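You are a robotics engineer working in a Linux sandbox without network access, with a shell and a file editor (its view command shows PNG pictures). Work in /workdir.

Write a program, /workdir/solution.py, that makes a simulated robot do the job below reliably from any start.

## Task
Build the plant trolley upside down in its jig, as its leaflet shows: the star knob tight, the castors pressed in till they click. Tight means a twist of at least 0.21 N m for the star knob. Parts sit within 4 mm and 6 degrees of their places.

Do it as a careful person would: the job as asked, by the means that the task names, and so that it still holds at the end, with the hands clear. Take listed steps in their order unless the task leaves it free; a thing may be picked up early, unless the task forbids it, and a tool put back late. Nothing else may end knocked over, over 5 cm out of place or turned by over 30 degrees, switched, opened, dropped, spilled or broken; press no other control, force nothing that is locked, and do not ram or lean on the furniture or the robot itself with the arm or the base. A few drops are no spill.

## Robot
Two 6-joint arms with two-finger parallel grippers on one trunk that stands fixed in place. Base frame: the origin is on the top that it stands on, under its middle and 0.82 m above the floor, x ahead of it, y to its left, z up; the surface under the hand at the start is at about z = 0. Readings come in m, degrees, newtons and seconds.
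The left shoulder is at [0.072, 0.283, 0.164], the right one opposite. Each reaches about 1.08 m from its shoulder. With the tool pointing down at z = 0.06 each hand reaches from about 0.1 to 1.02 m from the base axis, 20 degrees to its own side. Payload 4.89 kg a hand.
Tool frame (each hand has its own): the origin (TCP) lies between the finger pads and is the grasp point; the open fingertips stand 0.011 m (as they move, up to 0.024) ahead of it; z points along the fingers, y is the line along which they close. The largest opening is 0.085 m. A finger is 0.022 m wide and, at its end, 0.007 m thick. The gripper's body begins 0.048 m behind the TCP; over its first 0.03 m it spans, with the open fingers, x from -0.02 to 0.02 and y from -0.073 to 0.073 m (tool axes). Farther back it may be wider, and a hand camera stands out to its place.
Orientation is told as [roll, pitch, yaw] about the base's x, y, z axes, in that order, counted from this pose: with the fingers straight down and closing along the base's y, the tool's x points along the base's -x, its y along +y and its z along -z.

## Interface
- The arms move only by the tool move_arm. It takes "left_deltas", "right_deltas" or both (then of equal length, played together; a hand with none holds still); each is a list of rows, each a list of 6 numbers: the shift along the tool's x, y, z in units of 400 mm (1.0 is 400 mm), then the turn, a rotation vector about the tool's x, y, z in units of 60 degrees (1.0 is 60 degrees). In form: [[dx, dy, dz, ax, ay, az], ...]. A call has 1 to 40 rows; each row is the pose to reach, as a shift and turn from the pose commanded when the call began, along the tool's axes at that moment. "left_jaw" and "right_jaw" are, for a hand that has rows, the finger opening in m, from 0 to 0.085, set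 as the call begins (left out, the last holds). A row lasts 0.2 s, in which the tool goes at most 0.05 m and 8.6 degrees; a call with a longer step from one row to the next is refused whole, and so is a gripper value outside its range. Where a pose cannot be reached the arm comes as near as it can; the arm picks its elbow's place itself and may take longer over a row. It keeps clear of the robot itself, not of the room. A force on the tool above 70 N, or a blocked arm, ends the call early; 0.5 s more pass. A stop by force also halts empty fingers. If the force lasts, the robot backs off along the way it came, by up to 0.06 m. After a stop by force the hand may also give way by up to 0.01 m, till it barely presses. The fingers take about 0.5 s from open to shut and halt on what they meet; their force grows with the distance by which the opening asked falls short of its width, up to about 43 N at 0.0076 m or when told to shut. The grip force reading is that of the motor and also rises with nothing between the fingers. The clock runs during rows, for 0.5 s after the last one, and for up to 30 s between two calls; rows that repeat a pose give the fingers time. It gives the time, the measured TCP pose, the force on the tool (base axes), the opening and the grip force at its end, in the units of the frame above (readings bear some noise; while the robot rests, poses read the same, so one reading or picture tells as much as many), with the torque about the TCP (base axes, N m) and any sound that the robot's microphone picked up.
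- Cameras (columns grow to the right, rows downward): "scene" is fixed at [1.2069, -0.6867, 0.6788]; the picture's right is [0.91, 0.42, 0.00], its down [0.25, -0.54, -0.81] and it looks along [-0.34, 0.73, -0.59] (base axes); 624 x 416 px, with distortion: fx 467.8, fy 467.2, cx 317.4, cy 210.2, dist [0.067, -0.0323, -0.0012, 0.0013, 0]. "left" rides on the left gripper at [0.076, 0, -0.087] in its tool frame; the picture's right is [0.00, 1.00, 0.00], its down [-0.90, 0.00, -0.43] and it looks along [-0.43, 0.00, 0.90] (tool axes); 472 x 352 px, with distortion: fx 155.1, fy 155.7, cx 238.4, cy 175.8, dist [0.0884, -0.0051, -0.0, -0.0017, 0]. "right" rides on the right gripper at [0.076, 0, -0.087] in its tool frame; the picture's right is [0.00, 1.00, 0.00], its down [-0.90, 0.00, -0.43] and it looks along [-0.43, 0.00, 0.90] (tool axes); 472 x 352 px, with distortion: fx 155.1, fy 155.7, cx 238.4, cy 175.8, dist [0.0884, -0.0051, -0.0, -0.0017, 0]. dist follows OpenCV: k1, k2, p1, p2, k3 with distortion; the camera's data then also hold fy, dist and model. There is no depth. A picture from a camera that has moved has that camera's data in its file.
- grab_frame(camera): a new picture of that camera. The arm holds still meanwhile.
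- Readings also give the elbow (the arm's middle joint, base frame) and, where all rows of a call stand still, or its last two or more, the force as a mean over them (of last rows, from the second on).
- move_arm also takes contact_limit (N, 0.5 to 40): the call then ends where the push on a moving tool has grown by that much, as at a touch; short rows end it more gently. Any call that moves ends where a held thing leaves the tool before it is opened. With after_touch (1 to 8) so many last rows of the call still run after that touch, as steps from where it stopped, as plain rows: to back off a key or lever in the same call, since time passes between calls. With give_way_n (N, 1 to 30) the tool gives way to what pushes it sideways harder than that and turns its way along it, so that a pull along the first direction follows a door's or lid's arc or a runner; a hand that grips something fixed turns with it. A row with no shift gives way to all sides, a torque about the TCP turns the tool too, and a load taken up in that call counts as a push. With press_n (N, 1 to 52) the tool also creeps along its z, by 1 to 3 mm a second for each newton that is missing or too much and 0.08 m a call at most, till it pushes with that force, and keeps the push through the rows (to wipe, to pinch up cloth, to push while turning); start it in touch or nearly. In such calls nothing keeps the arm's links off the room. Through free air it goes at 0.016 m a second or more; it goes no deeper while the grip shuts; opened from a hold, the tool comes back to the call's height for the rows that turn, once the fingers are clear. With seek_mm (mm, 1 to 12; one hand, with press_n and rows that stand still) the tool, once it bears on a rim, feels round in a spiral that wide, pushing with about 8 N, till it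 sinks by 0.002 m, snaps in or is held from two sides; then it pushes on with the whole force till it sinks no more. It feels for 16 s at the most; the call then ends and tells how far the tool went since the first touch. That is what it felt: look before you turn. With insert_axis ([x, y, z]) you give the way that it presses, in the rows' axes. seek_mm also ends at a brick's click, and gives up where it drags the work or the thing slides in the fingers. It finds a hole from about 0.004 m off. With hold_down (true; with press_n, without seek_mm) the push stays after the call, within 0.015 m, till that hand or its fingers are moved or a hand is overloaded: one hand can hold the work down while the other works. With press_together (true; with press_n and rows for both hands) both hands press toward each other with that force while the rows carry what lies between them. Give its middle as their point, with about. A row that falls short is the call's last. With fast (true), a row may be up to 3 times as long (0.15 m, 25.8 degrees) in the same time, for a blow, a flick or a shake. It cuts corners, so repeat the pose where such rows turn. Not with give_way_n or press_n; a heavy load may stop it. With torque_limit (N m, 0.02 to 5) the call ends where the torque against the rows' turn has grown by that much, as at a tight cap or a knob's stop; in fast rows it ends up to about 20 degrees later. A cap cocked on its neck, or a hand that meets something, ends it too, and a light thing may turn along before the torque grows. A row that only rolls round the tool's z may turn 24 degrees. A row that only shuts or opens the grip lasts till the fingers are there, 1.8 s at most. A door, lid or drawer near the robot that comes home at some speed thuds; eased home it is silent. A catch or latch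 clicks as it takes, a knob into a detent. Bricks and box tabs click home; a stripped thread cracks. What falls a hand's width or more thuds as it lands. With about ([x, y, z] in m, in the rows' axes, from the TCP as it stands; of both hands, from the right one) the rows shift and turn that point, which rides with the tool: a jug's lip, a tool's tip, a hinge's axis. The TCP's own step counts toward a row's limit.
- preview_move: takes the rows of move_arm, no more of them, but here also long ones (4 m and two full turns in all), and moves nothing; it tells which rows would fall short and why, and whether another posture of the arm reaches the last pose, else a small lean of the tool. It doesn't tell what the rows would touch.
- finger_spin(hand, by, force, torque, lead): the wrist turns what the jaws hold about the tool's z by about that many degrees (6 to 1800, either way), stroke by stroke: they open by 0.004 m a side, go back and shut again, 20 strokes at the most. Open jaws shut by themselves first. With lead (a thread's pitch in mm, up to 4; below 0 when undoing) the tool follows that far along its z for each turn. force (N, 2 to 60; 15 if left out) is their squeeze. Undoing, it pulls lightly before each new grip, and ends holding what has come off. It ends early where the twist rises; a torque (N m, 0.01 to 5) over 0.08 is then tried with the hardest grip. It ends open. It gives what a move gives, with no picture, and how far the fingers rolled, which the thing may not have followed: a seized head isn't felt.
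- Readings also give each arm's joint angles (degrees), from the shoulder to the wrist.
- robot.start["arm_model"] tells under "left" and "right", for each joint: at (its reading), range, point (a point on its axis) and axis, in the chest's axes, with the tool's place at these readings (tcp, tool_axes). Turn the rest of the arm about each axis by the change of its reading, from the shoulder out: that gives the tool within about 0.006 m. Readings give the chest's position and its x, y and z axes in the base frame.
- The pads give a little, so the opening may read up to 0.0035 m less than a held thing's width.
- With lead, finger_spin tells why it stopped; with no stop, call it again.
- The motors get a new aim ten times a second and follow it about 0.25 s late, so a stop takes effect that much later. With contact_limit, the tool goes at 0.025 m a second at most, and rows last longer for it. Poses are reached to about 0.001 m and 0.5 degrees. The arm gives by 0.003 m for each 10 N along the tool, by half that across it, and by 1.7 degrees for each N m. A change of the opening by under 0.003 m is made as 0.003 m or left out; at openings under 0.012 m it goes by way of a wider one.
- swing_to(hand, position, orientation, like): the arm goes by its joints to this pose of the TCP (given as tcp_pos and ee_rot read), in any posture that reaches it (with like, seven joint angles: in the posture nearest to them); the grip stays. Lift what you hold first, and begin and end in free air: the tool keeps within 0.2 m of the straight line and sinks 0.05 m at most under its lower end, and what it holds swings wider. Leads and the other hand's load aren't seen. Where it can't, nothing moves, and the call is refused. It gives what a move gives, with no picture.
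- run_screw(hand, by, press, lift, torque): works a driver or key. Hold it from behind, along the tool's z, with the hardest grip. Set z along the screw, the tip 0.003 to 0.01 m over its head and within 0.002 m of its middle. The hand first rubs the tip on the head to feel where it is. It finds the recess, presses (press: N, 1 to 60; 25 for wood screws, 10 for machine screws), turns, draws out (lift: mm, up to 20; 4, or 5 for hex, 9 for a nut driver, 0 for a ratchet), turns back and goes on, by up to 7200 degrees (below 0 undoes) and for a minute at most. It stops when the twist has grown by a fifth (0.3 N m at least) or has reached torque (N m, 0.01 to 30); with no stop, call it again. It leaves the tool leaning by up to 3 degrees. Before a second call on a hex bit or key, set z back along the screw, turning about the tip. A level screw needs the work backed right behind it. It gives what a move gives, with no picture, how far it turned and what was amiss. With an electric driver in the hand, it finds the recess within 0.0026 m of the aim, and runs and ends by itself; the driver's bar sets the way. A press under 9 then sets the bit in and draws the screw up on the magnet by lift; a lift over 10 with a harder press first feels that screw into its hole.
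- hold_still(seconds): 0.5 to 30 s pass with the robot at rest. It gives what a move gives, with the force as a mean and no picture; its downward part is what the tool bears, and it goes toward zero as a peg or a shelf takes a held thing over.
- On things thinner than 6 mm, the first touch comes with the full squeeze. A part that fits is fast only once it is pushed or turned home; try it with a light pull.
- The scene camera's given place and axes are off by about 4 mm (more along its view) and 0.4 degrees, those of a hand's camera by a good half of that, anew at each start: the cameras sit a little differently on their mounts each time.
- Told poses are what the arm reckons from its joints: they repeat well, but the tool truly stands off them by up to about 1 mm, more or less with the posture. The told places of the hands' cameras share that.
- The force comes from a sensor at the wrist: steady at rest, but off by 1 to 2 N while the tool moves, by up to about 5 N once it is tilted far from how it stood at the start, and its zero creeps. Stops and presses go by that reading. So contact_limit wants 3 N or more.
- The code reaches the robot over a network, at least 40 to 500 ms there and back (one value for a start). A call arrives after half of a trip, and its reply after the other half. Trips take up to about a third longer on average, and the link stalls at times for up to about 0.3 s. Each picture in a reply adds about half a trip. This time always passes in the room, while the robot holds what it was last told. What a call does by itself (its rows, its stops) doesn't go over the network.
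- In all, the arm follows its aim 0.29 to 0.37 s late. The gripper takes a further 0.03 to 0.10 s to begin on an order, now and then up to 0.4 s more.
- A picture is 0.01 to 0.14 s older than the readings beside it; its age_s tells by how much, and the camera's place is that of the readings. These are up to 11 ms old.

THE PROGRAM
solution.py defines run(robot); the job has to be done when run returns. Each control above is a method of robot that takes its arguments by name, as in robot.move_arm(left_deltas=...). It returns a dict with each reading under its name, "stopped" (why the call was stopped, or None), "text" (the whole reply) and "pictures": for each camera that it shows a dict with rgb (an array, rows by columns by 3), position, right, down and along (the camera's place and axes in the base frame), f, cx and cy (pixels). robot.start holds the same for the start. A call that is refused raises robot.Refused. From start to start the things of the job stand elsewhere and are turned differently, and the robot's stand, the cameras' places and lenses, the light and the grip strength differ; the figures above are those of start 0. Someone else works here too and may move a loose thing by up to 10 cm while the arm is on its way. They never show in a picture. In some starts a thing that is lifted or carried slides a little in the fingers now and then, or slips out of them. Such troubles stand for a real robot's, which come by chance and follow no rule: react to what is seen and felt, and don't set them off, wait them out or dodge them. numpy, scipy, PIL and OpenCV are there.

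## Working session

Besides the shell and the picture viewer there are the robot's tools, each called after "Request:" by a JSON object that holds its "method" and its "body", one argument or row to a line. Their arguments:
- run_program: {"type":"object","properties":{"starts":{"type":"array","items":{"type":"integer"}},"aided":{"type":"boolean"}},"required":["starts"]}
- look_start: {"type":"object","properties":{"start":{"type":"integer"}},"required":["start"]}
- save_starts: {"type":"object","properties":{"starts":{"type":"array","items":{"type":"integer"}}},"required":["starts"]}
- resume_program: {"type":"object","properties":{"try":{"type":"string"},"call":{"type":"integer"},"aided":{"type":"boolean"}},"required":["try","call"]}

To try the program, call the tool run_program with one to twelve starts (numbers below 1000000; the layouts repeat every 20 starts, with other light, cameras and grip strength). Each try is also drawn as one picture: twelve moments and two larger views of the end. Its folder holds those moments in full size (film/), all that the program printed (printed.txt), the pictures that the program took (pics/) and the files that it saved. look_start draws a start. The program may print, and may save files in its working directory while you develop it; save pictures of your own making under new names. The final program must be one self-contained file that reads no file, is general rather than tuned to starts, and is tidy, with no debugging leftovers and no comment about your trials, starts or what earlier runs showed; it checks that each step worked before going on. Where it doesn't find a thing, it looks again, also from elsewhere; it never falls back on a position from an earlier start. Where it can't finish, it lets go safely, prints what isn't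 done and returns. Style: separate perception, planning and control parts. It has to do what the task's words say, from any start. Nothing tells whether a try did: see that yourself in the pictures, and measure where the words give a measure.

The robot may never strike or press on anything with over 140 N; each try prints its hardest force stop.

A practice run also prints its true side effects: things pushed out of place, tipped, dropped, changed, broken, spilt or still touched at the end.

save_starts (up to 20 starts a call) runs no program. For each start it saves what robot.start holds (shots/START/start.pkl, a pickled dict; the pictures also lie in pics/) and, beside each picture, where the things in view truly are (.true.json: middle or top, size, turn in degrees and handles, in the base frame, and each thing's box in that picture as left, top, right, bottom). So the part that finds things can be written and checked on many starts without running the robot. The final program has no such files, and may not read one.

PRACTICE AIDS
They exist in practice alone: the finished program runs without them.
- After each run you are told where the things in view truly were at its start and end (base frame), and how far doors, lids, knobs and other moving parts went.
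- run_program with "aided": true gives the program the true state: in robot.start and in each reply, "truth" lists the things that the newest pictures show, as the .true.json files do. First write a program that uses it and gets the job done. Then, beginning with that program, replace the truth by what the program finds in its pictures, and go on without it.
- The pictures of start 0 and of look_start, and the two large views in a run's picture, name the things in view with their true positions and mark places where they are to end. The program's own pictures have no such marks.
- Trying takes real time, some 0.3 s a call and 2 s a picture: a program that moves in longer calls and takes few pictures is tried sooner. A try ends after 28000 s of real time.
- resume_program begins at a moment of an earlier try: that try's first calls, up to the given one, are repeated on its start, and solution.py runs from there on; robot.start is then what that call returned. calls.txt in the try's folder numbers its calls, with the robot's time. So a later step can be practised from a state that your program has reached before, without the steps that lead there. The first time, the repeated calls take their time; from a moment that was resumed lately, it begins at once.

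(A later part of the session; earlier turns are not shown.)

Request:
{"method": "run_program", "body": {
  "starts": [133,134,135,136,137,138],
  "aided": true
}}

```text
start 133: the program ran to its end; ended at 1040 s after 467 calls; force stops 0; side effects: none; picture: runs/023_start133/film.png
truly, at the start (base frame, m): cross beam middle [0.855, -0.125, 0.024], turned -180.0 degrees; wide washer middle [0.95, 0.2, 0.026], turned 90.0 degrees; end guard middle [0.926, -0.295, 0.021], turned 180.0 degrees; castor socket middle [0.955, 0.305, 0.027], turned 90.0 degrees; end guard middle [0.93, -0.203, 0.021], turned 90.0 degrees; castor socket middle [0.955, 0.365, 0.027], turned 90.0 degrees; end guard middle [0.82, -0.299, 0.021], turned -90.0 degrees; castor socket middle [0.955, 0.425, 0.027], turned 90.0 degrees; end guard middle [0.816, -0.207, 0.021], turned 180.0 degrees; castor socket middle [0.955, 0.485, 0.027], turned 90.0 degrees; star knob middle [0.76, 0.2, 0.023], turned 90.0 degrees; twin castor middle [0.755, 0.354, 0.049], turned 90.0 degrees; twin castor middle [0.755, 0.469, 0.049], turned 90.0 degrees; twin castor middle [0.84, 0.354, 0.049], turned 90.0 degrees; twin castor middle [0.84, 0.469, 0.049], turned 90.0 degrees; trolley leaflet middle [0.595, 0.09, 0.133], turned 90.0 degrees
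truly, at the end (base frame, m): cross beam middle [0.855, 0.089, 0.024], turned -180.0 degrees; wide washer middle [0.855, 0.089, 0.037], turned 75.0 degrees; end guard middle [0.854, -0.03, 0.03], turned -90.0 degrees; castor socket middle [0.971, 0.089, 0.032], turned 45.0 degrees; end guard middle [0.735, 0.09, 0.03], turned -180.0 degrees; castor socket middle [0.855, -0.027, 0.032], turned 76.0 degrees; end guard middle [0.856, 0.209, 0.03], turned 90.0 degrees; castor socket middle [0.856, 0.206, 0.032], turned 72.0 degrees; end guard middle [0.975, 0.089, 0.03], turned 0.0 degrees; castor socket middle [0.739, 0.089, 0.032], turned -1.0 degrees; star knob middle [0.855, 0.09, 0.049], turned 61.0 degrees; twin castor middle [0.725, 0.089, 0.059], turned -180.0 degrees; twin castor middle [0.957, 0.089, 0.059], turned -180.0 degrees; twin castor middle [0.854, -0.013, 0.059], turned 90.0 degrees; twin castor middle [0.856, 0.219, 0.059], turned 90.0 degrees; shelf pin middle [0.667, -0.415, 0.005], turned 31.0 degrees
truly, parts that move: island left top drawer slides from 0 (shut) to 351 (open) mm: 0 at the start, 0 to 0 on the way, 0 at the end; island right top drawer slides from 0 (shut) to 351 (open) mm: 0 at the start, 0 to 0 on the way, 0 at the end
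[82 183] held star knob  nom 0.46 best 0.47 shift [-0.  0.  0.] turn [-0. -0. -0.] true-est [ 1.5 -1.2  0.5] dyaw 0 dtilt -0
Trying again: the fingers missed the end guard.
[103 386] study end guard [ 816.  -207.4   21. ]
[109 398] tumbled end guard at [ 829.5 -119.4   27.3] -> [ 840.5 -116.4   30. ] yaw 177 tilt 0 match 0.96 true-est [0.2 0.2 0. ] dyaw 0 dtilt 0
[109 398] searched end guard True [ 840.5 -116.4   30. ] yaw 177 tilt 0 true-est [0.2 0.2 0. ] dyaw 0 dtilt 0 [([0.837, -0.116, 0.021], 177.0, 0)]
[109 398] == plan end guard right [ 840.5 -116.4   30. ] yaw 177 tilt 0 cost 19.2 pinch 52 lean 0 -> stop [774.4 -60.7  30. ] yaw -90 tilt 0 12s
[123 435] == plan end guard left [775.  -60.6  30. ] yaw -90 tilt 0 cost 14.3 plain lean 23 -> seat [969.3  89.7  39. ] yaw -0 tilt 0 0s
Trying again: the end guard has left its seat.
[234 654] == target 2 ('stop', '[749.2 185.5  38. ] yaw -120 tilt 0')
[240 670] == plan end guard left [974.4  92.4  39. ] yaw 0 tilt 0 cost 24.8 plain lean 23 -> seat [968.6  90.8  39. ] yaw 1 tilt 0 0s
Trying again: the end guard has left its seat.
[307 777] == target 2 ('stop', '[774.1 260.5  38. ] yaw 45 tilt 0')
The trolley is built.
[467 1040] real 1856 s, cpu 187 s

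start 134: the program ran to its end; ended at 969 s after 422 calls; force stops 0; side effects: none; picture: runs/023_start134/film.png
truly, at the start (base frame, m): cross beam middle [0.855, -0.125, 0.024], turned 180.0 degrees; wide washer middle [0.95, 0.2, 0.026], turned 90.0 degrees; end guard middle [0.926, -0.295, 0.021], turned 180.0 degrees; castor socket middle [0.955, 0.305, 0.027], turned 90.0 degrees; end guard middle [0.93, -0.204, 0.021], turned 90.0 degrees; castor socket middle [0.955, 0.365, 0.027], turned 90.0 degrees; end guard middle [0.82, -0.299, 0.021], turned -90.0 degrees; castor socket middle [0.955, 0.425, 0.027], turned 90.0 degrees; end guard middle [0.816, -0.207, 0.021], turned 180.0 degrees; castor socket middle [0.955, 0.485, 0.027], turned 90.0 degrees; star knob middle [0.76, 0.2, 0.023], turned 90.0 degrees; twin castor middle [0.755, 0.354, 0.049], turned 90.0 degrees; twin castor middle [0.755, 0.469, 0.049], turned 90.0 degrees; twin castor middle [0.84, 0.354, 0.049], turned 90.0 degrees; twin castor middle [0.84, 0.469, 0.049], turned 90.0 degrees; trolley leaflet middle [0.582, 0.058, 0.133], turned 87.0 degrees
truly, at the end (base frame, m): cross beam middle [0.856, 0.088, 0.024], turned 180.0 degrees; wide washer middle [0.856, 0.088, 0.038], turned 71.0 degrees; end guard middle [0.855, -0.032, 0.03], turned -90.0 degrees; castor socket middle [0.855, -0.028, 0.032], turned 59.0 degrees; end guard middle [0.736, 0.089, 0.03], turned 180.0 degrees; castor socket middle [0.972, 0.088, 0.032], turned 71.0 degrees; end guard middle [0.856, 0.208, 0.03], turned 90.0 degrees; castor socket middle [0.856, 0.205, 0.032], turned 71.0 degrees; end guard middle [0.976, 0.088, 0.03], turned 0.0 degrees; castor socket middle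 [0.74, 0.089, 0.032], turned 54.0 degrees; star knob middle [0.855, 0.089, 0.049], turned 88.0 degrees; twin castor middle [0.855, -0.014, 0.059], turned 90.0 degrees; twin castor middle [0.958, 0.088, 0.059], turned -180.0 degrees; twin castor middle [0.726, 0.088, 0.059], turned -179.0 degrees; twin castor middle [0.855, 0.218, 0.059], turned 90.0 degrees; shelf pin middle [0.667, -0.415, 0.005], turned 31.0 degrees
truly, parts that move: island left top drawer slides from 0 (shut) to 351 (open) mm: 0 at the start, 0 to 0 on the way, 0 at the end; island right top drawer slides from 0 (shut) to 351 (open) mm: 0 at the start, 0 to 0 on the way, 0 at the end
[82 184] held star knob  nom 0.46 best 0.46 shift [-0.  0.  0.] turn [0. 0. 0.] true-est [ 1.4 -1.3 -0.5] dyaw 0 dtilt -0
Trying again: the socket does not seem to sit right.
[279 702] study socket [854.1 -25.5  32. ]
[286 718] tumbled socket at [853.9 -27.2  30.6] -> [854.5 -26.5  45. ] yaw -1 tilt 0 match 0.98 true-est [-0.5  0.5 -0. ] dyaw 0 dtilt -0
[286 718] searched socket True [854.5 -26.5  45. ] yaw -1 tilt 0 true-est [-0.5  0.5 -0. ] dyaw 0 dtilt -0 [([0.854, -0.026, 0.032], 64.0, 0)]
Trying again: the socket did not go in.
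[307 787] == target 1 ('seat', '[854.1 -26.9  45. ] yaw 45 tilt 0')
[309 789] held socket SLID nom 0.64 best 0.93 shift [-1.1 -0.3 -1.5] turn [-0.  14.3 -0. ] true-est [1.3 1.8 0.3] dyaw 0 dtilt -3
Trying again: the socket slid in the fingers.
[309 789] == target 1 ('seat', '[854.1 -26.9  45. ] yaw 60 tilt 0')
The trolley is built.
[422 968] real 1890 s, cpu 160 s

start 135: the program ran to its end; ended at 1049 s after 426 calls; force stops 0; side effects: none; picture: runs/023_start135/film.png
truly, at the start (base frame, m): cross beam middle [0.855, -0.125, 0.024], turned 180.0 degrees; wide washer middle [0.95, 0.2, 0.026], turned 90.0 degrees; end guard middle [0.926, -0.295, 0.021], turned 180.0 degrees; castor socket middle [0.955, 0.305, 0.027], turned 90.0 degrees; end guard middle [0.93, -0.204, 0.021], turned 90.0 degrees; castor socket middle [0.955, 0.365, 0.027], turned 90.0 degrees; end guard middle [0.82, -0.299, 0.021], turned -90.0 degrees; castor socket middle [0.955, 0.425, 0.027], turned 90.0 degrees; end guard middle [0.816, -0.207, 0.021], turned 180.0 degrees; castor socket middle [0.955, 0.485, 0.027], turned 90.0 degrees; star knob middle [0.76, 0.2, 0.023], turned 90.0 degrees; twin castor middle [0.755, 0.354, 0.049], turned 90.0 degrees; twin castor middle [0.755, 0.469, 0.049], turned 90.0 degrees; twin castor middle [0.84, 0.354, 0.049], turned 90.0 degrees; twin castor middle [0.84, 0.469, 0.049], turned 90.0 degrees; battery pack middle [0.396, 0.485, 0.027], turned -178.0 degrees
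truly, at the end (base frame, m): cross beam middle [0.854, 0.088, 0.024], turned -180.0 degrees; wide washer middle [0.854, 0.088, 0.037], turned 76.0 degrees; end guard middle [0.855, -0.032, 0.03], turned -89.0 degrees; castor socket middle [0.854, -0.028, 0.032], turned 89.0 degrees; end guard middle [0.735, 0.088, 0.03], turned -180.0 degrees; castor socket middle [0.854, 0.204, 0.032], turned 71.0 degrees; end guard middle [0.854, 0.207, 0.03], turned 90.0 degrees; castor socket middle [0.97, 0.088, 0.032], turned 75.0 degrees; end guard middle [0.974, 0.089, 0.03], turned 1.0 degrees; castor socket middle [0.738, 0.088, 0.032], turned 54.0 degrees; star knob middle [0.854, 0.088, 0.049], turned 79.0 degrees; twin castor middle [0.725, 0.088, 0.059], turned 180.0 degrees; twin castor middle [0.957, 0.088, 0.059], turned -179.0 degrees; twin castor middle [0.854, -0.015, 0.059], turned 91.0 degrees; twin castor middle [0.854, 0.217, 0.059], turned 91.0 degrees; shelf pin middle [0.667, -0.415, 0.005], turned 31.0 degrees
truly, parts that move: island left top drawer slides from 0 (shut) to 351 (open) mm: 0 at the start, 0 to 0 on the way, 0 at the end; island right top drawer slides from 0 (shut) to 351 (open) mm: 0 at the start, 0 to 0 on the way, 0 at the end
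[111 441] == plan end guard left [752.  -12.3  30. ] yaw -120 tilt 0 cost 14.3 plain lean 23 -> seat [967.8  87.4  39. ] yaw -0 tilt 0 0s
Trying again: the fingers missed the end guard.
[197 602] study end guard [ 924.6 -296.4   21. ]
[203 614] tumbled end guard at [ 946.6 -219.2   27.3] -> [ 956.1 -215.7   30. ] yaw -178 tilt 0 match 0.94 true-est [0.7 0.8 0. ] dyaw -0 dtilt -0
[203 614] searched end guard True [ 956.1 -215.7   30. ] yaw -178 tilt 0 true-est [0.7 0.8 0. ] dyaw -0 dtilt -0 [([0.953, -0.215, 0.021], -178.0, 0)]
[203 614] == plan end guard right [ 956.1 -215.7   30. ] yaw -178 tilt 0 cost 13.1 plain lean 12 -> seat [854.  -25.1  39. ] yaw -90 tilt 0 0s
Trying again: the socket does not seem to sit right.
[297 814] study socket [852.6 -27.2  32. ]
[304 832] tumbled socket at [850.6 -27.2  42.6] -> [852.7 -27.5  45. ] yaw -1 tilt 0 match 0.99 true-est [ 0.3  0.5 -0. ] dyaw 0 dtilt 0
[304 832] searched socket True [852.7 -27.5  45. ] yaw -1 tilt 0 true-est [ 0.3  0.5 -0. ] dyaw 0 dtilt 0 [([0.853, -0.027, 0.032], 87.0, 0)]
The trolley is built.
[426 1048] real 1946 s, cpu 168 s

start 136: the program ran to its end; ended at 1119 s after 475 calls; force stops 0; side effects: none; picture: runs/023_start136/film.png
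truly, at the start (base frame, m): cross beam middle [0.855, -0.125, 0.024], turned -180.0 degrees; wide washer middle [0.95, 0.2, 0.026], turned 90.0 degrees; end guard middle [0.926, -0.295, 0.021], turned 180.0 degrees; castor socket middle [0.955, 0.305, 0.027], turned 90.0 degrees; end guard middle [0.93, -0.203, 0.021], turned 90.0 degrees; castor socket middle [0.955, 0.365, 0.027], turned 90.0 degrees; end guard middle [0.82, -0.299, 0.021], turned -90.0 degrees; castor socket middle [0.955, 0.425, 0.027], turned 90.0 degrees; end guard middle [0.816, -0.207, 0.021], turned 180.0 degrees; castor socket middle [0.955, 0.485, 0.027], turned 90.0 degrees; star knob middle [0.76, 0.2, 0.023], turned 90.0 degrees; twin castor middle [0.755, 0.354, 0.049], turned 90.0 degrees; twin castor middle [0.755, 0.469, 0.049], turned 90.0 degrees; twin castor middle [0.84, 0.354, 0.049], turned 90.0 degrees; twin castor middle [0.84, 0.469, 0.049], turned 90.0 degrees; trolley leaflet middle [0.585, 0.137, 0.133], turned 92.0 degrees
truly, at the end (base frame, m): cross beam middle [0.855, 0.09, 0.024], turned -180.0 degrees; wide washer middle [0.855, 0.09, 0.037], turned 76.0 degrees; end guard middle [0.856, -0.03, 0.03], turned -90.0 degrees; castor socket middle [0.856, -0.026, 0.032], turned 72.0 degrees; end guard middle [0.736, 0.089, 0.03], turned -179.0 degrees; castor socket middle [0.856, 0.206, 0.032], turned 74.0 degrees; end guard middle [0.856, 0.21, 0.03], turned 90.0 degrees; castor socket middle [0.972, 0.091, 0.032], turned 46.0 degrees; end guard middle [0.976, 0.091, 0.03], turned 0.0 degrees; castor socket middle [0.74, 0.09, 0.032], turned 58.0 degrees; star knob middle [0.856, 0.09, 0.049], turned 73.0 degrees; twin castor middle [0.726, 0.089, 0.059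], turned -179.0 degrees; twin castor middle [0.958, 0.091, 0.059], turned -179.0 degrees; twin castor middle [0.856, -0.013, 0.059], turned 90.0 degrees; twin castor middle [0.855, 0.219, 0.059], turned 92.0 degrees; shelf pin middle [0.667, -0.415, 0.005], turned 31.0 degrees
truly, parts that move: island left top drawer slides from 0 (shut) to 351 (open) mm: 0 at the start, 0 to 0 on the way, 0 at the end; island right top drawer slides from 0 (shut) to 351 (open) mm: 0 at the start, 0 to 0 on the way, 0 at the end
[34 83] stock False [('cross beam', [0.855, -0.125], 0), ('studded beam', [0.855, 0.091], 90), ('washer', [0.95, 0.201], 0), ('star knob', [0.76, 0.201], -1), ('end guard', [0.82, -0.207], 180), ('end guard', [0.82, -0.294], -90), ('end guard', [0.929, -0.207], 90), ('end guard', [0.929, -0.294], -180), ('socket', [0.954, 0.424], 0), ('socket', [0.955, 0.366], 0), ('socket', [0.955, 0.484], 0), ('socket', [0.954, 0.306], 0), ('castor', [0.84, 0.342], 89), ('castor', [0.755, 0.342], 88), ('castor', [0.84, 0.456], 88)]
Trying again: the end guard has left its seat.
[241 683] == target 2 ('stop', '[749.6 186.2  38. ] yaw 60 tilt 0')
[247 700] == plan end guard left [975.   92.4  39. ] yaw 1 tilt 0 cost 17.9 plain lean 30 -> seat [968.6  92.2  39. ] yaw 1 tilt 0 0s
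Trying again: the socket does not seem to sit right.
[340 864] study socket [855.2 -26.2  32. ]
[347 880] tumbled socket at [856.7 -25.7  30.6] -> [854.5 -26.6  45. ] yaw 1 tilt 0 match 0.96 true-est [ 0.5 -0.4 -0. ] dyaw 0 dtilt 0
[347 880] searched socket True [854.5 -26.6  45. ] yaw 1 tilt 0 true-est [ 0.5 -0.4 -0. ] dyaw 0 dtilt 0 [([0.855, -0.027, 0.032], 72.0, 0)]
Trying again: the castor did not go in.
[387 973] == target 1 ('seat', '[970.5  91.2  45. ] yaw -180 tilt 0')
The trolley is built.
[475 1119] real 2051 s, cpu 292 s

start 137: the program ran to its end; ended at 923 s after 438 calls; force stops 0; side effects: none; picture: runs/023_start137/film.png
truly, at the start (base frame, m): cross beam middle [0.855, -0.125, 0.024], turned -180.0 degrees; wide washer middle [0.95, 0.2, 0.026], turned 90.0 degrees; end guard middle [0.926, -0.295, 0.021], turned 180.0 degrees; castor socket middle [0.955, 0.305, 0.027], turned 90.0 degrees; end guard middle [0.93, -0.203, 0.021], turned 90.0 degrees; castor socket middle [0.955, 0.365, 0.027], turned 90.0 degrees; end guard middle [0.82, -0.299, 0.021], turned -90.0 degrees; castor socket middle [0.955, 0.425, 0.027], turned 90.0 degrees; end guard middle [0.816, -0.207, 0.021], turned 180.0 degrees; castor socket middle [0.955, 0.485, 0.027], turned 90.0 degrees; star knob middle [0.76, 0.2, 0.023], turned 90.0 degrees; twin castor middle [0.755, 0.354, 0.049], turned 90.0 degrees; twin castor middle [0.755, 0.469, 0.049], turned 90.0 degrees; twin castor middle [0.84, 0.354, 0.049], turned 90.0 degrees; twin castor middle [0.84, 0.469, 0.049], turned 90.0 degrees; glue bottle middle [0.5, -0.465, 0.088], turned -100.0 degrees
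truly, at the end (base frame, m): cross beam middle [0.854, 0.089, 0.024], turned -180.0 degrees; wide washer middle [0.855, 0.089, 0.037], turned 75.0 degrees; end guard middle [0.854, -0.031, 0.03], turned -90.0 degrees; castor socket middle [0.97, 0.089, 0.032], turned 79.0 degrees; end guard middle [0.734, 0.089, 0.03], turned -180.0 degrees; castor socket middle [0.854, -0.027, 0.032], turned 56.0 degrees; end guard middle [0.855, 0.209, 0.03], turned 90.0 degrees; castor socket middle [0.855, 0.205, 0.032], turned 77.0 degrees; end guard middle [0.974, 0.089, 0.03], turned 0.0 degrees; castor socket middle [0.739, 0.089, 0.032], turned 59.0 degrees; star knob middle [0.855, 0.089, 0.049], turned 43.0 degrees; twin castor middle [0.725, 0.089, 0.059], turned -179.0 degrees; twin castor middle [0.957, 0.09, 0.059], turned -180.0 degrees; twin castor middle [0.854, -0.013, 0.059], turned 90.0 degrees; twin castor middle [0.855, 0.219, 0.059], turned 90.0 degrees; shelf pin middle [0.667, -0.415, 0.005], turned 31.0 degrees
truly, parts that move: island left top drawer slides from 0 (shut) to 351 (open) mm: 0 at the start, 0 to 0 on the way, 0 at the end; island right top drawer slides from 0 (shut) to 351 (open) mm: 0 at the start, 0 to 0 on the way, 0 at the end
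[109 391] == plan end guard left [752.6 -25.3  30. ] yaw -120 tilt 0 cost 12.4 plain lean 25 -> seat [970.6  89.4  39. ] yaw -0 tilt 0 0s
[197 536]    ! move_arm ['stopped in row 10 (right hand): the held thing left the tool; the commanded pose is now the measured one']
Trying again: the end guard slipped out.
[203 544] study end guard [ 893.3 -115.6   27.3]
[210 559] tumbled end guard at [ 890.3 -118.6   27.3] -> [ 896.8 -112.4   30. ] yaw -135 tilt 0 match 0.99 true-est [-0.1  0.1  0. ] dyaw -0 dtilt 0
[210 559] searched end guard True [ 896.8 -112.4   30. ] yaw -135 tilt 0 true-est [-0.1  0.1  0. ] dyaw -0 dtilt 0 [([0.894, -0.115, 0.021], -135.0, 0)]
[358 778]    ! move_arm ['stopped in row 17 (left hand): the held thing left the tool; the commanded pose is now the measured one']
Trying again: the castor slipped out.
[363 788] study castor [773.  211.3  25.1]
[370 803] tumbled castor at [770.  211.3  25.1] -> [741.4 215.8  26.9] yaw -12 tilt 48 match 0.65 true-est [-0.7 -0.2 -0.9] dyaw 2 dtilt 3
[370 803] searched castor True [741.4 215.8  26.9] yaw -12 tilt 48 true-est [-0.7 -0.2 -0.9] dyaw 2 dtilt 3 [([0.759, 0.212, 0.025], -10.0, 51)]
[370 803] == plan castor left [741.4 215.8  26.9] yaw -12 tilt 48 cost 12.3 plain lean 15 -> stop [738.6  88.   45. ] yaw -119 tilt 0 1s
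The trolley is built.
[438 923] real 1635 s, cpu 177 s

start 138: the program ran to its end; ended at 867 s after 306 calls; force stops 0; side effects: none; picture: runs/023_start138/film.png
truly, at the start (base frame, m): cross beam middle [0.855, -0.125, 0.024], turned 180.0 degrees; wide washer middle [0.95, 0.2, 0.026], turned 90.0 degrees; end guard middle [0.926, -0.295, 0.021], turned 180.0 degrees; castor socket middle [0.955, 0.305, 0.027], turned 90.0 degrees; end guard middle [0.93, -0.204, 0.021], turned 90.0 degrees; castor socket middle [0.955, 0.365, 0.027], turned 90.0 degrees; end guard middle [0.82, -0.299, 0.021], turned -90.0 degrees; castor socket middle [0.955, 0.425, 0.027], turned 90.0 degrees; end guard middle [0.816, -0.207, 0.021], turned 180.0 degrees; castor socket middle [0.955, 0.485, 0.027], turned 90.0 degrees; star knob middle [0.76, 0.2, 0.023], turned 90.0 degrees; twin castor middle [0.755, 0.354, 0.049], turned 90.0 degrees; twin castor middle [0.755, 0.469, 0.049], turned 90.0 degrees; twin castor middle [0.84, 0.354, 0.049], turned 90.0 degrees; twin castor middle [0.84, 0.469, 0.049], turned 90.0 degrees; glue bottle middle [0.5, -0.465, 0.088], turned -100.0 degrees
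truly, at the end (base frame, m): cross beam middle [0.855, 0.09, 0.024], turned -179.0 degrees; wide washer middle [0.856, 0.089, 0.038], turned 68.0 degrees; end guard middle [0.856, -0.03, 0.03], turned -90.0 degrees; castor socket middle [0.955, 0.305, 0.027], turned 90.0 degrees; end guard middle [0.736, 0.088, 0.03], turned -179.0 degrees; castor socket middle [0.955, 0.365, 0.027], turned 90.0 degrees; end guard middle [0.855, 0.209, 0.03], turned 90.0 degrees; castor socket middle [0.955, 0.425, 0.027], turned 90.0 degrees; end guard middle [0.974, 0.091, 0.03], turned 1.0 degrees; castor socket middle [0.971, 0.091, 0.032], turned 91.0 degrees; star knob middle [0.855, 0.09, 0.049], turned 71.0 degrees; twin castor middle [0.755, 0.354, 0.049], turned 90.0 degrees; twin castor middle [0.755, 0.469, 0.049], turned 90.0 degrees; twin castor middle [0.84, 0.354, 0.049], turned 90.0 degrees; twin castor middle [0.84, 0.469, 0.049], turned 90.0 degrees; shelf pin middle [0.667, -0.415, 0.005], turned 31.0 degrees
truly, parts that move: island left top drawer slides from 0 (shut) to 351 (open) mm: 0 at the start, 0 to 0 on the way, 0 at the end; island right top drawer slides from 0 (shut) to 351 (open) mm: 0 at the start, 0 to 0 on the way, 0 at the end
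[34 85] stock False [('studded beam', [0.854, 0.09], 90), ('cross beam', [0.855, -0.125], 0), ('washer', [0.95, 0.2], 0), ('star knob', [0.76, 0.2], 0), ('end guard', [0.82, -0.207], -180), ('end guard', [0.82, -0.295], -90), ('end guard', [0.93, -0.207], 90), ('end guard', [0.929, -0.295], 180), ('socket', [0.955, 0.484], 0), ('socket', [0.978, 0.047], 0), ('socket', [0.979, 0.105], 0), ('castor', [0.754, 0.341], 89), ('castor', [0.755, 0.455], 89), ('castor', [0.84, 0.455], 91), ('castor', [0.84, 0.341], 92)]
[67 204]    ! move_arm ['stopped in row 3 (right hand): the held thing left the tool; the commanded pose is now the measured one']
Trying again: the cross beam slipped out.
[68 205] study cross beam [ 854.1 -125.7   69.4]
[74 216] tumbled cross beam at [ 889.5 -126.    25.2] -> [ 834.8 -125.5   36.1] yaw -180 tilt 0 match 0.46 true-est [18.2 -0.5 -0.1] dyaw -0 dtilt -0
[80 234] study cross beam [ 967.5 -125.4   25.2]
[87 251] tumbled cross beam at [ 964.5 -125.4   25.2] -> [ 885.8 -125.2   37.1] yaw -180 tilt 2 match 0.56 true-est [-32.8  -0.3  -1.1] dyaw -0 dtilt -2
[87 251] searched cross beam True [ 885.8 -125.2   37.1] yaw -180 tilt 2 true-est [-32.8  -0.3  -1.1] dyaw -0 dtilt -2 [([0.853, -0.126, 0.024], -180.0, 0)]
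[90 265] sight cross beam False 0.43 moved [0. 0. 0.] 0.0 true-est [-32.8  -0.3  -1.1] dyaw -0 dtilt -2
Trying again: the cross beam is not where it was.
[91 266] study cross beam [ 885.8 -125.7   25.1]
[97 277] tumbled cross beam at [ 832.5 -126.5   25.2] -> [ 852.8 -125.4   36.2] yaw -180 tilt 0 match 0.92 true-est [ 0.2 -0.5 -0.2] dyaw -0 dtilt -0
[97 277] searched cross beam True [ 852.8 -125.4   36.2] yaw -180 tilt 0 true-est [ 0.2 -0.5 -0.2] dyaw -0 dtilt -0 [([0.853, -0.126, 0.024], -180.0, 0)]
[291 804] sight socket True 0.71 moved [7.  0.8 0. ] -0.1 true-est [-18.3  69.8   5. ] dyaw 0 dtilt -0
Trying again: the fingers missed the socket.
[298 815] study socket [989.3  21.2  27. ]
[305 832] tumbled socket at [990.4   3.9  18.6] -> [999.1  27.7  11.2] yaw 12 tilt 88 match 0.66 true-est [-30.7  76.   21.2] dyaw 0 dtilt -88
[305 832] searched socket True [999.1  27.7  11.2] yaw 12 tilt 88 true-est [-30.7  76.   21.2] dyaw 0 dtilt -88 [([0.971, 0.091, 0.032], 91.0, 0)]
[305 832] == no transfer socket
[305 832] drag socket [999.1  27.7  11.2] yaw 12 tilt 88
Giving up: the socket is out of reach.
Not done: 3 x socket, 4 x castor.
[306 867] real 1551 s, cpu 347 s
```

```bash
cd /workdir; cat runs/023_start138/log.txt | cut -c1-400 | head -60; cat dev/lib.py
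```

```text
[27 69] mount [-0.9 -1.4 -7.5] [0.04, -0.06, 0.08] 22 0.05 marks 11
[34 85] mount [-0.6  0.9 -3.9] [0.11, 0.5, 0.13] 13 0.08 marks 11
[34 85] stock False [('studded beam', [0.854, 0.09], 90), ('cross beam', [0.855, -0.125], 0), ('washer', [0.95, 0.2], 0), ('star knob', [0.76, 0.2], 0), ('end guard', [0.82, -0.207], -180), ('end guard', [0.82, -0.295], -90), ('end guard', [0.93, -0.207], 90), ('end guard', [0.929, -0.295], 180), ('socket', [0.955, 0.484], 0), ('socket', [0.978, 0.047], 0), ('socket', [0.979, 0.105], 0), ('castor'
[58 154] stock True [('studded beam', [0.854, 0.09], 90), ('cross beam', [0.855, -0.125], 0), ('washer', [0.95, 0.2], 0), ('star knob', [0.76, 0.2], 0), ('end guard', [0.82, -0.207], -180), ('end guard', [0.82, -0.295], -90), ('end guard', [0.93, -0.207], 90), ('end guard', [0.929, -0.295], 180), ('socket', [0.955, 0.484], 0), ('socket', [0.978, 0.047], 0), ('socket', [0.979, 0.105], 0), ('castor'
[58 154] board [831.6  89.5  12. ] leaflet [665.6  98.5   0. ] -0.5
[58 154] == plan cross beam right [ 854.7 -125.4   36. ] yaw 0 tilt 0 cost 2.0 plain lean 4 -> seat [854.4  89.6  36. ] yaw 0 tilt 0 0s
[61 194] sight cross beam True 1.00 moved [-0.2  0.1  0. ] -0.2 true-est [ 0.5  0.3 -0. ] dyaw 0 dtilt 0
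[66 202] gripped 1.00 shift [-0.1  0.5  0.2] true-est [ 0.6 -0.2  0.2] dyaw 0 dtilt -0
[66 202] gripped w 0.0441
[67 204]    ! move_arm ['stopped in row 3 (right hand): the held thing left the tool; the commanded pose is now the measured one']
[67 204] setback: the cross beam slipped out
[68 205] study cross beam [ 854.1 -125.7   69.4]
[74 216] tumbled cross beam at [ 889.5 -126.    25.2] -> [ 834.8 -125.5   36.1] yaw -180 tilt 0 match 0.46 true-est [18.2 -0.5 -0.1] dyaw -0 dtilt -0
[80 234] study cross beam [ 967.5 -125.4   25.2]
[87 251] tumbled cross beam at [ 964.5 -125.4   25.2] -> [ 885.8 -125.2   37.1] yaw -180 tilt 2 match 0.56 true-est [-32.8  -0.3  -1.1] dyaw -0 dtilt -2
[87 251] searched cross beam True [ 885.8 -125.2   37.1] yaw -180 tilt 2 true-est [-32.8  -0.3  -1.1] dyaw -0 dtilt -2 [([0.853, -0.126, 0.024], -180.0, 0)]
[87 251] == plan cross beam right [ 885.8 -125.2   37.1] yaw -180 tilt 2 cost 2.3 plain lean 4 -> seat [854.4  89.6  36. ] yaw 0 tilt 0 0s
[90 265] sight cross beam False 0.43 moved [0. 0. 0.] 0.0 true-est [-32.8  -0.3  -1.1] dyaw -0 dtilt -2
[90 265] setback: the cross beam is not where it was
[91 266] study cross beam [ 885.8 -125.7   25.1]
[97 277] tumbled cross beam at [ 832.5 -126.5   25.2] -> [ 852.8 -125.4   36.2] yaw -180 tilt 0 match 0.92 true-est [ 0.2 -0.5 -0.2] dyaw -0 dtilt -0
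[97 277] searched cross beam True [ 852.8 -125.4   36.2] yaw -180 tilt 0 true-est [ 0.2 -0.5 -0.2] dyaw -0 dtilt -0 [([0.853, -0.126, 0.024], -180.0, 0)]
[97 277] == plan cross beam right [ 852.8 -125.4   36.2] yaw -180 tilt 0 cost 10.0 plain lean 4 -> seat [854.4  89.6  36. ] yaw 0 tilt 0 0s
[100 292] sight cross beam True 1.00 moved [ 0.1 -0.3  0. ] -0.1 true-est [ 0.1 -0.2 -0.2] dyaw -0 dtilt -0
[105 300] gripped 1.00 shift [-0.1 -0.   0.2] true-est [ 0.3 -0.3 -0. ] dyaw -0 dtilt -0
[105 300] gripped w 0.0441
[108 304] held cross beam  nom 0.92 best 0.92 shift [ 0. -0.  0.] turn [0. 0. 0.] true-est [-0.   0.3 -0.3] dyaw -0 dtilt -0
[108 304] sight studded beam True 0.92 moved [0. 0. 0.] -0.0 true-est [ 0.6  0.4 -0. ] dyaw -0 dtilt -0
[111 310] lowered 0.0
[115 314] sight cross beam True 0.98 moved [ 0.4 -0.4  0. ] -0.1 true-est [ 0.1 -0.2 -0. ] dyaw 0 dtilt -0
[115 314] == plan washer left [950.1 199.6  27. ] yaw -0 tilt 0 cost 3.1 plain lean 8 -> seat [854.4  89.6  39. ] yaw -45 tilt 0 0s
[119 326] sight washer True 0.96 moved [-0.3 -0.1  0. ] -0.0 true-est [0.2 0.5 0.5] dyaw 0 dtilt -0
[124 333] gripped 1.00 shift [ 0.3 -0.1  0.1] true-est [-0.1  0.6  0.5] dyaw 0 dtilt -0
[124 333] gripped w 0.0275
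[127 336] held washer  nom 0.85 best 0.90 shift [-0.   0.2 -0. ] turn [ 0. -0. -0.] true-est [0.4 0.4 0. ] dyaw 0 dtilt -0
[127 336] sight studded beam True 0.88 moved [0.2 0.2 0. ] 0.2 true-est [ 0.3 -0.8 -0. ] dyaw -0 dtilt -0
[130 342] lowered 2.6
[134 346] sight washer True 0.96 moved [ 0.4 -0.3  0. ] 0.0 true-est [-0.1  0.5  0.5] dyaw 0 dtilt -0
[134 346] == plan star knob left [759.6 200.   33. ] yaw -0 tilt 0 cost 0.3 plain lean 0 -> seat [854.7  89.8  60. ] yaw 60 tilt 0 0s
[137 354] sight star knob True 1.00 moved [ 0.4 -0.3  0. ] 0.8 true-est [ 0.  -0.8  0.5] dyaw 0 dtilt -0
[142 362] gripped 0.68 shift [0.5 0.1 0. ] true-est [-0.1 -0.5  0.5] dyaw 0 dtilt -0
[142 362] gripped w 0.0328
[145 366] held star knob  nom 0.75 best 0.75 shift [ 0.  -0.1  0. ] turn [-0. -0.  0.] true-est [ 0.4 -1.  -0.6] dyaw 0 dtilt -0
[145 366] sight studded beam True 1.00 moved [0.8 0.5 0. ] -0.2 true-est [-0.4 -1.3 -0. ] dyaw -0 dtilt -0
[149 377]    ! move_arm ['the left tool went since the first touch: [0.0013, 0.0, 0.0001]']
[150 442]    ! finger_spin ['fingers rolled: 950.0']
[151 508]    ! finger_spin ['fingers rolled: 900.0']
[152 546]    ! finger_spin ['fingers rolled: 301.0', 'stopped: the twist at the wrist rose to the torque asked for']
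[156 550] sight star knob True 0.98 moved [-0.3 -0.9  0. ] -7.1 true-est [ 0.8 -0.1 -0.5] dyaw 0 dtilt -0
[156 550] == plan end guard right [ 819.9 -207.4   30. ] yaw -180 tilt 0 cost 15.3 plain lean 0 -> stop [729.4 -13.2  30. ] yaw -120 tilt 0 9s
[159 565] sight end guard True 0.99 moved [-0.3  0.4  0. ] -0.0 true-est [ 0.2  0.  -0. ] dyaw -0 dtilt -0
[164 572] gripped 0.84 shift [-0.2  1.   0.1] true-est [ 0.1 -0.9  0.1] dyaw -0 dtilt -0
[164 572] gripped w 0.0508
[167 577] held end guard  nom 0.66 best 0.69 shift [-0.   0.1  0. ] turn [ 0. -0.  0.] true-est [ 0.6 -0.1  0.3] dyaw 0 dtilt -0
[171 584] == plan end guard left [730.  -12.9  30. ] yaw -120 tilt 0 cost 11.7 plain lean 30 -> seat [969.9  89.2  39. ] yaw -0 tilt 0 0s
[174 590] sight end guard True 0.99 moved [-0.   0.1  0. ] 0.2 true-est [0.9 0.1 0. ] dyaw -0 dtilt -0
[179 597] gripped 0.99 shift [0.5 0.5 0.3] true-est [0.7 0.3 0. ] dyaw 1 dtilt -0
[179 597] gripped w 0.0508
[184 610] held end guard  nom 0.91 best 0.91 shift [-0. -0.  0.] turn [-0.  0.  0.] true-est [ 0.3  0.3 -0.1] dyaw -0 dtilt -0
[184 610] sight cross beam True 0.87 moved [-0.3 -0.2  0. ] 1.1 true-est [ 0.5  1.  -0. ] dyaw -0 dtilt -0
import glob, json, os, pickle, sys, cv2, numpy as np
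src=''.join(open(f).read() for f in sorted(glob.glob('/workdir/src/[0-9]_*.py')))
open('/tmp/sol_dev.py','w').write(src); sys.path.insert(0,'/tmp')
from sol_dev import *
import sol_dev as S
np.set_printoptions(precision=4,suppress=True,linewidth=170)
def load(f):
    d=json.load(open(f[:-4]+'.json')); d['rgb']=cv2.imread(f)[...,::-1]; return d
CAMT=CAMERA_IN_TOOL
BRD=Part(BOARD,frame(0.855,0.09,0.012))
def hview(f,w=0.085,mount=np.zeros(6)):
    v=View(load(f),mount); v.tool=v.told@inverse(CAMT); v.screens=[(v.tool,gripper_pieces(w))]; v.balance(BRD); return v
def overlay(v,items,sc=5,half=45,centre=None,label=''):
    if centre is None:
        k,p=items[0]; centre=v.project(carried(p,[(k.low+k.high)/2]))[0]
    x0,y0=np.round(centre-half).astype(int)
    M=np.array([[sc,0,(0.5-x0)*sc-0.5],[0,sc,(0.5-y0)*sc-0.5]],float)
    im=cv2.warpAffine(np.clip(v.rgb,0,255).astype(np.uint8)[...,::-1].copy(),M,(2*half*sc,2*half*sc),flags=cv2.INTER_CUBIC)
    for k,p in items:
        o=outline_of(v,k,p)
        if not len(o.points): continue
        px=v.project(carried(p,o.points)); g,t=nearest_edges(v,px,o,1.5)
        for q,gg,tt in zip(px,g,t):
            cv2.circle(im,tuple(int(a) for a in np.round(M@[q[0],q[1],1])),1,(0,255,255) if tt>0.5 and abs(gg)<0.9 else (0,0,255),-1)
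    cv2.putText(im,label,(3,14),0,0.45,(255,0,255),1)
    return im
def sheet(ims,cols,out='/tmp/m.png'):
    ims=list(ims); h=max(i.shape[0] for i in ims); w=max(i.shape[1] for i in ims)
    ims=[cv2.copyMakeBorder(i,0,h-i.shape[0],0,w-i.shape[1],0) for i in ims]
    while len(ims)%cols: ims.append(np.zeros_like(ims[0]))
    cv2.imwrite(out,np.vstack([np.hstack(ims[i:i+cols]) for i in range(0,len(ims),cols)]))
KINDS={k.name:k for k in LOOSE_KINDS+(STUDDED_BEAM,)}
NAMES = {'studded beam':'studded beam','cross beam': 'cross beam', 'washer': 'wide washer', 'star knob': 'star knob', 'end guard': 'end guard', 'socket': 'castor socket', 'castor': 'twin castor'}
def runlog(r,st='*'):
    d=glob.glob('/workdir/runs/%03d_start%s'%(r,st))[0]; L=pickle.load(open(d+'/log.pkl','rb'))
    for e in L: e['run']=r
    last={e['side']:e['mount'] for e in L}
    if r<=17:
        f='/tmp/mount_%d_%s.pkl'%(r,st)
        if not os.path.exists(f):
            for e in L: e['final']=np.zeros(6)
            E=[e for e in L if e['n']<45 and e['tag'] not in('pick','put','grip')][:14]; V=[lview(e) for e in E]
            marks=find_marks(V[:8],World(Part(BOARD,E[0]['board']),Part(LEAFLET,E[0]['leaflet'])))
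            m={s:calibrate([v for v in V if v.side==s],marks) for s in SIDES}; print(r,st,[(mm(x[0][:3]),np.degrees(x[0][3:]).round(2),x[1:]) for x in m.values()])
            pickle.dump({s:m[s][0] for s in SIDES},open(f,'wb'))
        last=pickle.load(open(f,'rb'))
    for e in L: e['final']=last[e['side']]
    return L
def lview(e,final=True):
    d=dict(e['pic']); d['rgb']=cv2.imdecode(d['rgb'],1)
    v=View.of_hand(d,e['tool'],e['opening'],e['final'] if final else e['mount'],e['side']); v.balance(Part(BOARD,e['board'])); return v
def lparts(e): return [Part(KINDS[n],p.copy(),f) for n,p,f in e['parts']]
def mm(v): return np.round(np.asarray(v)*1000,1)
```

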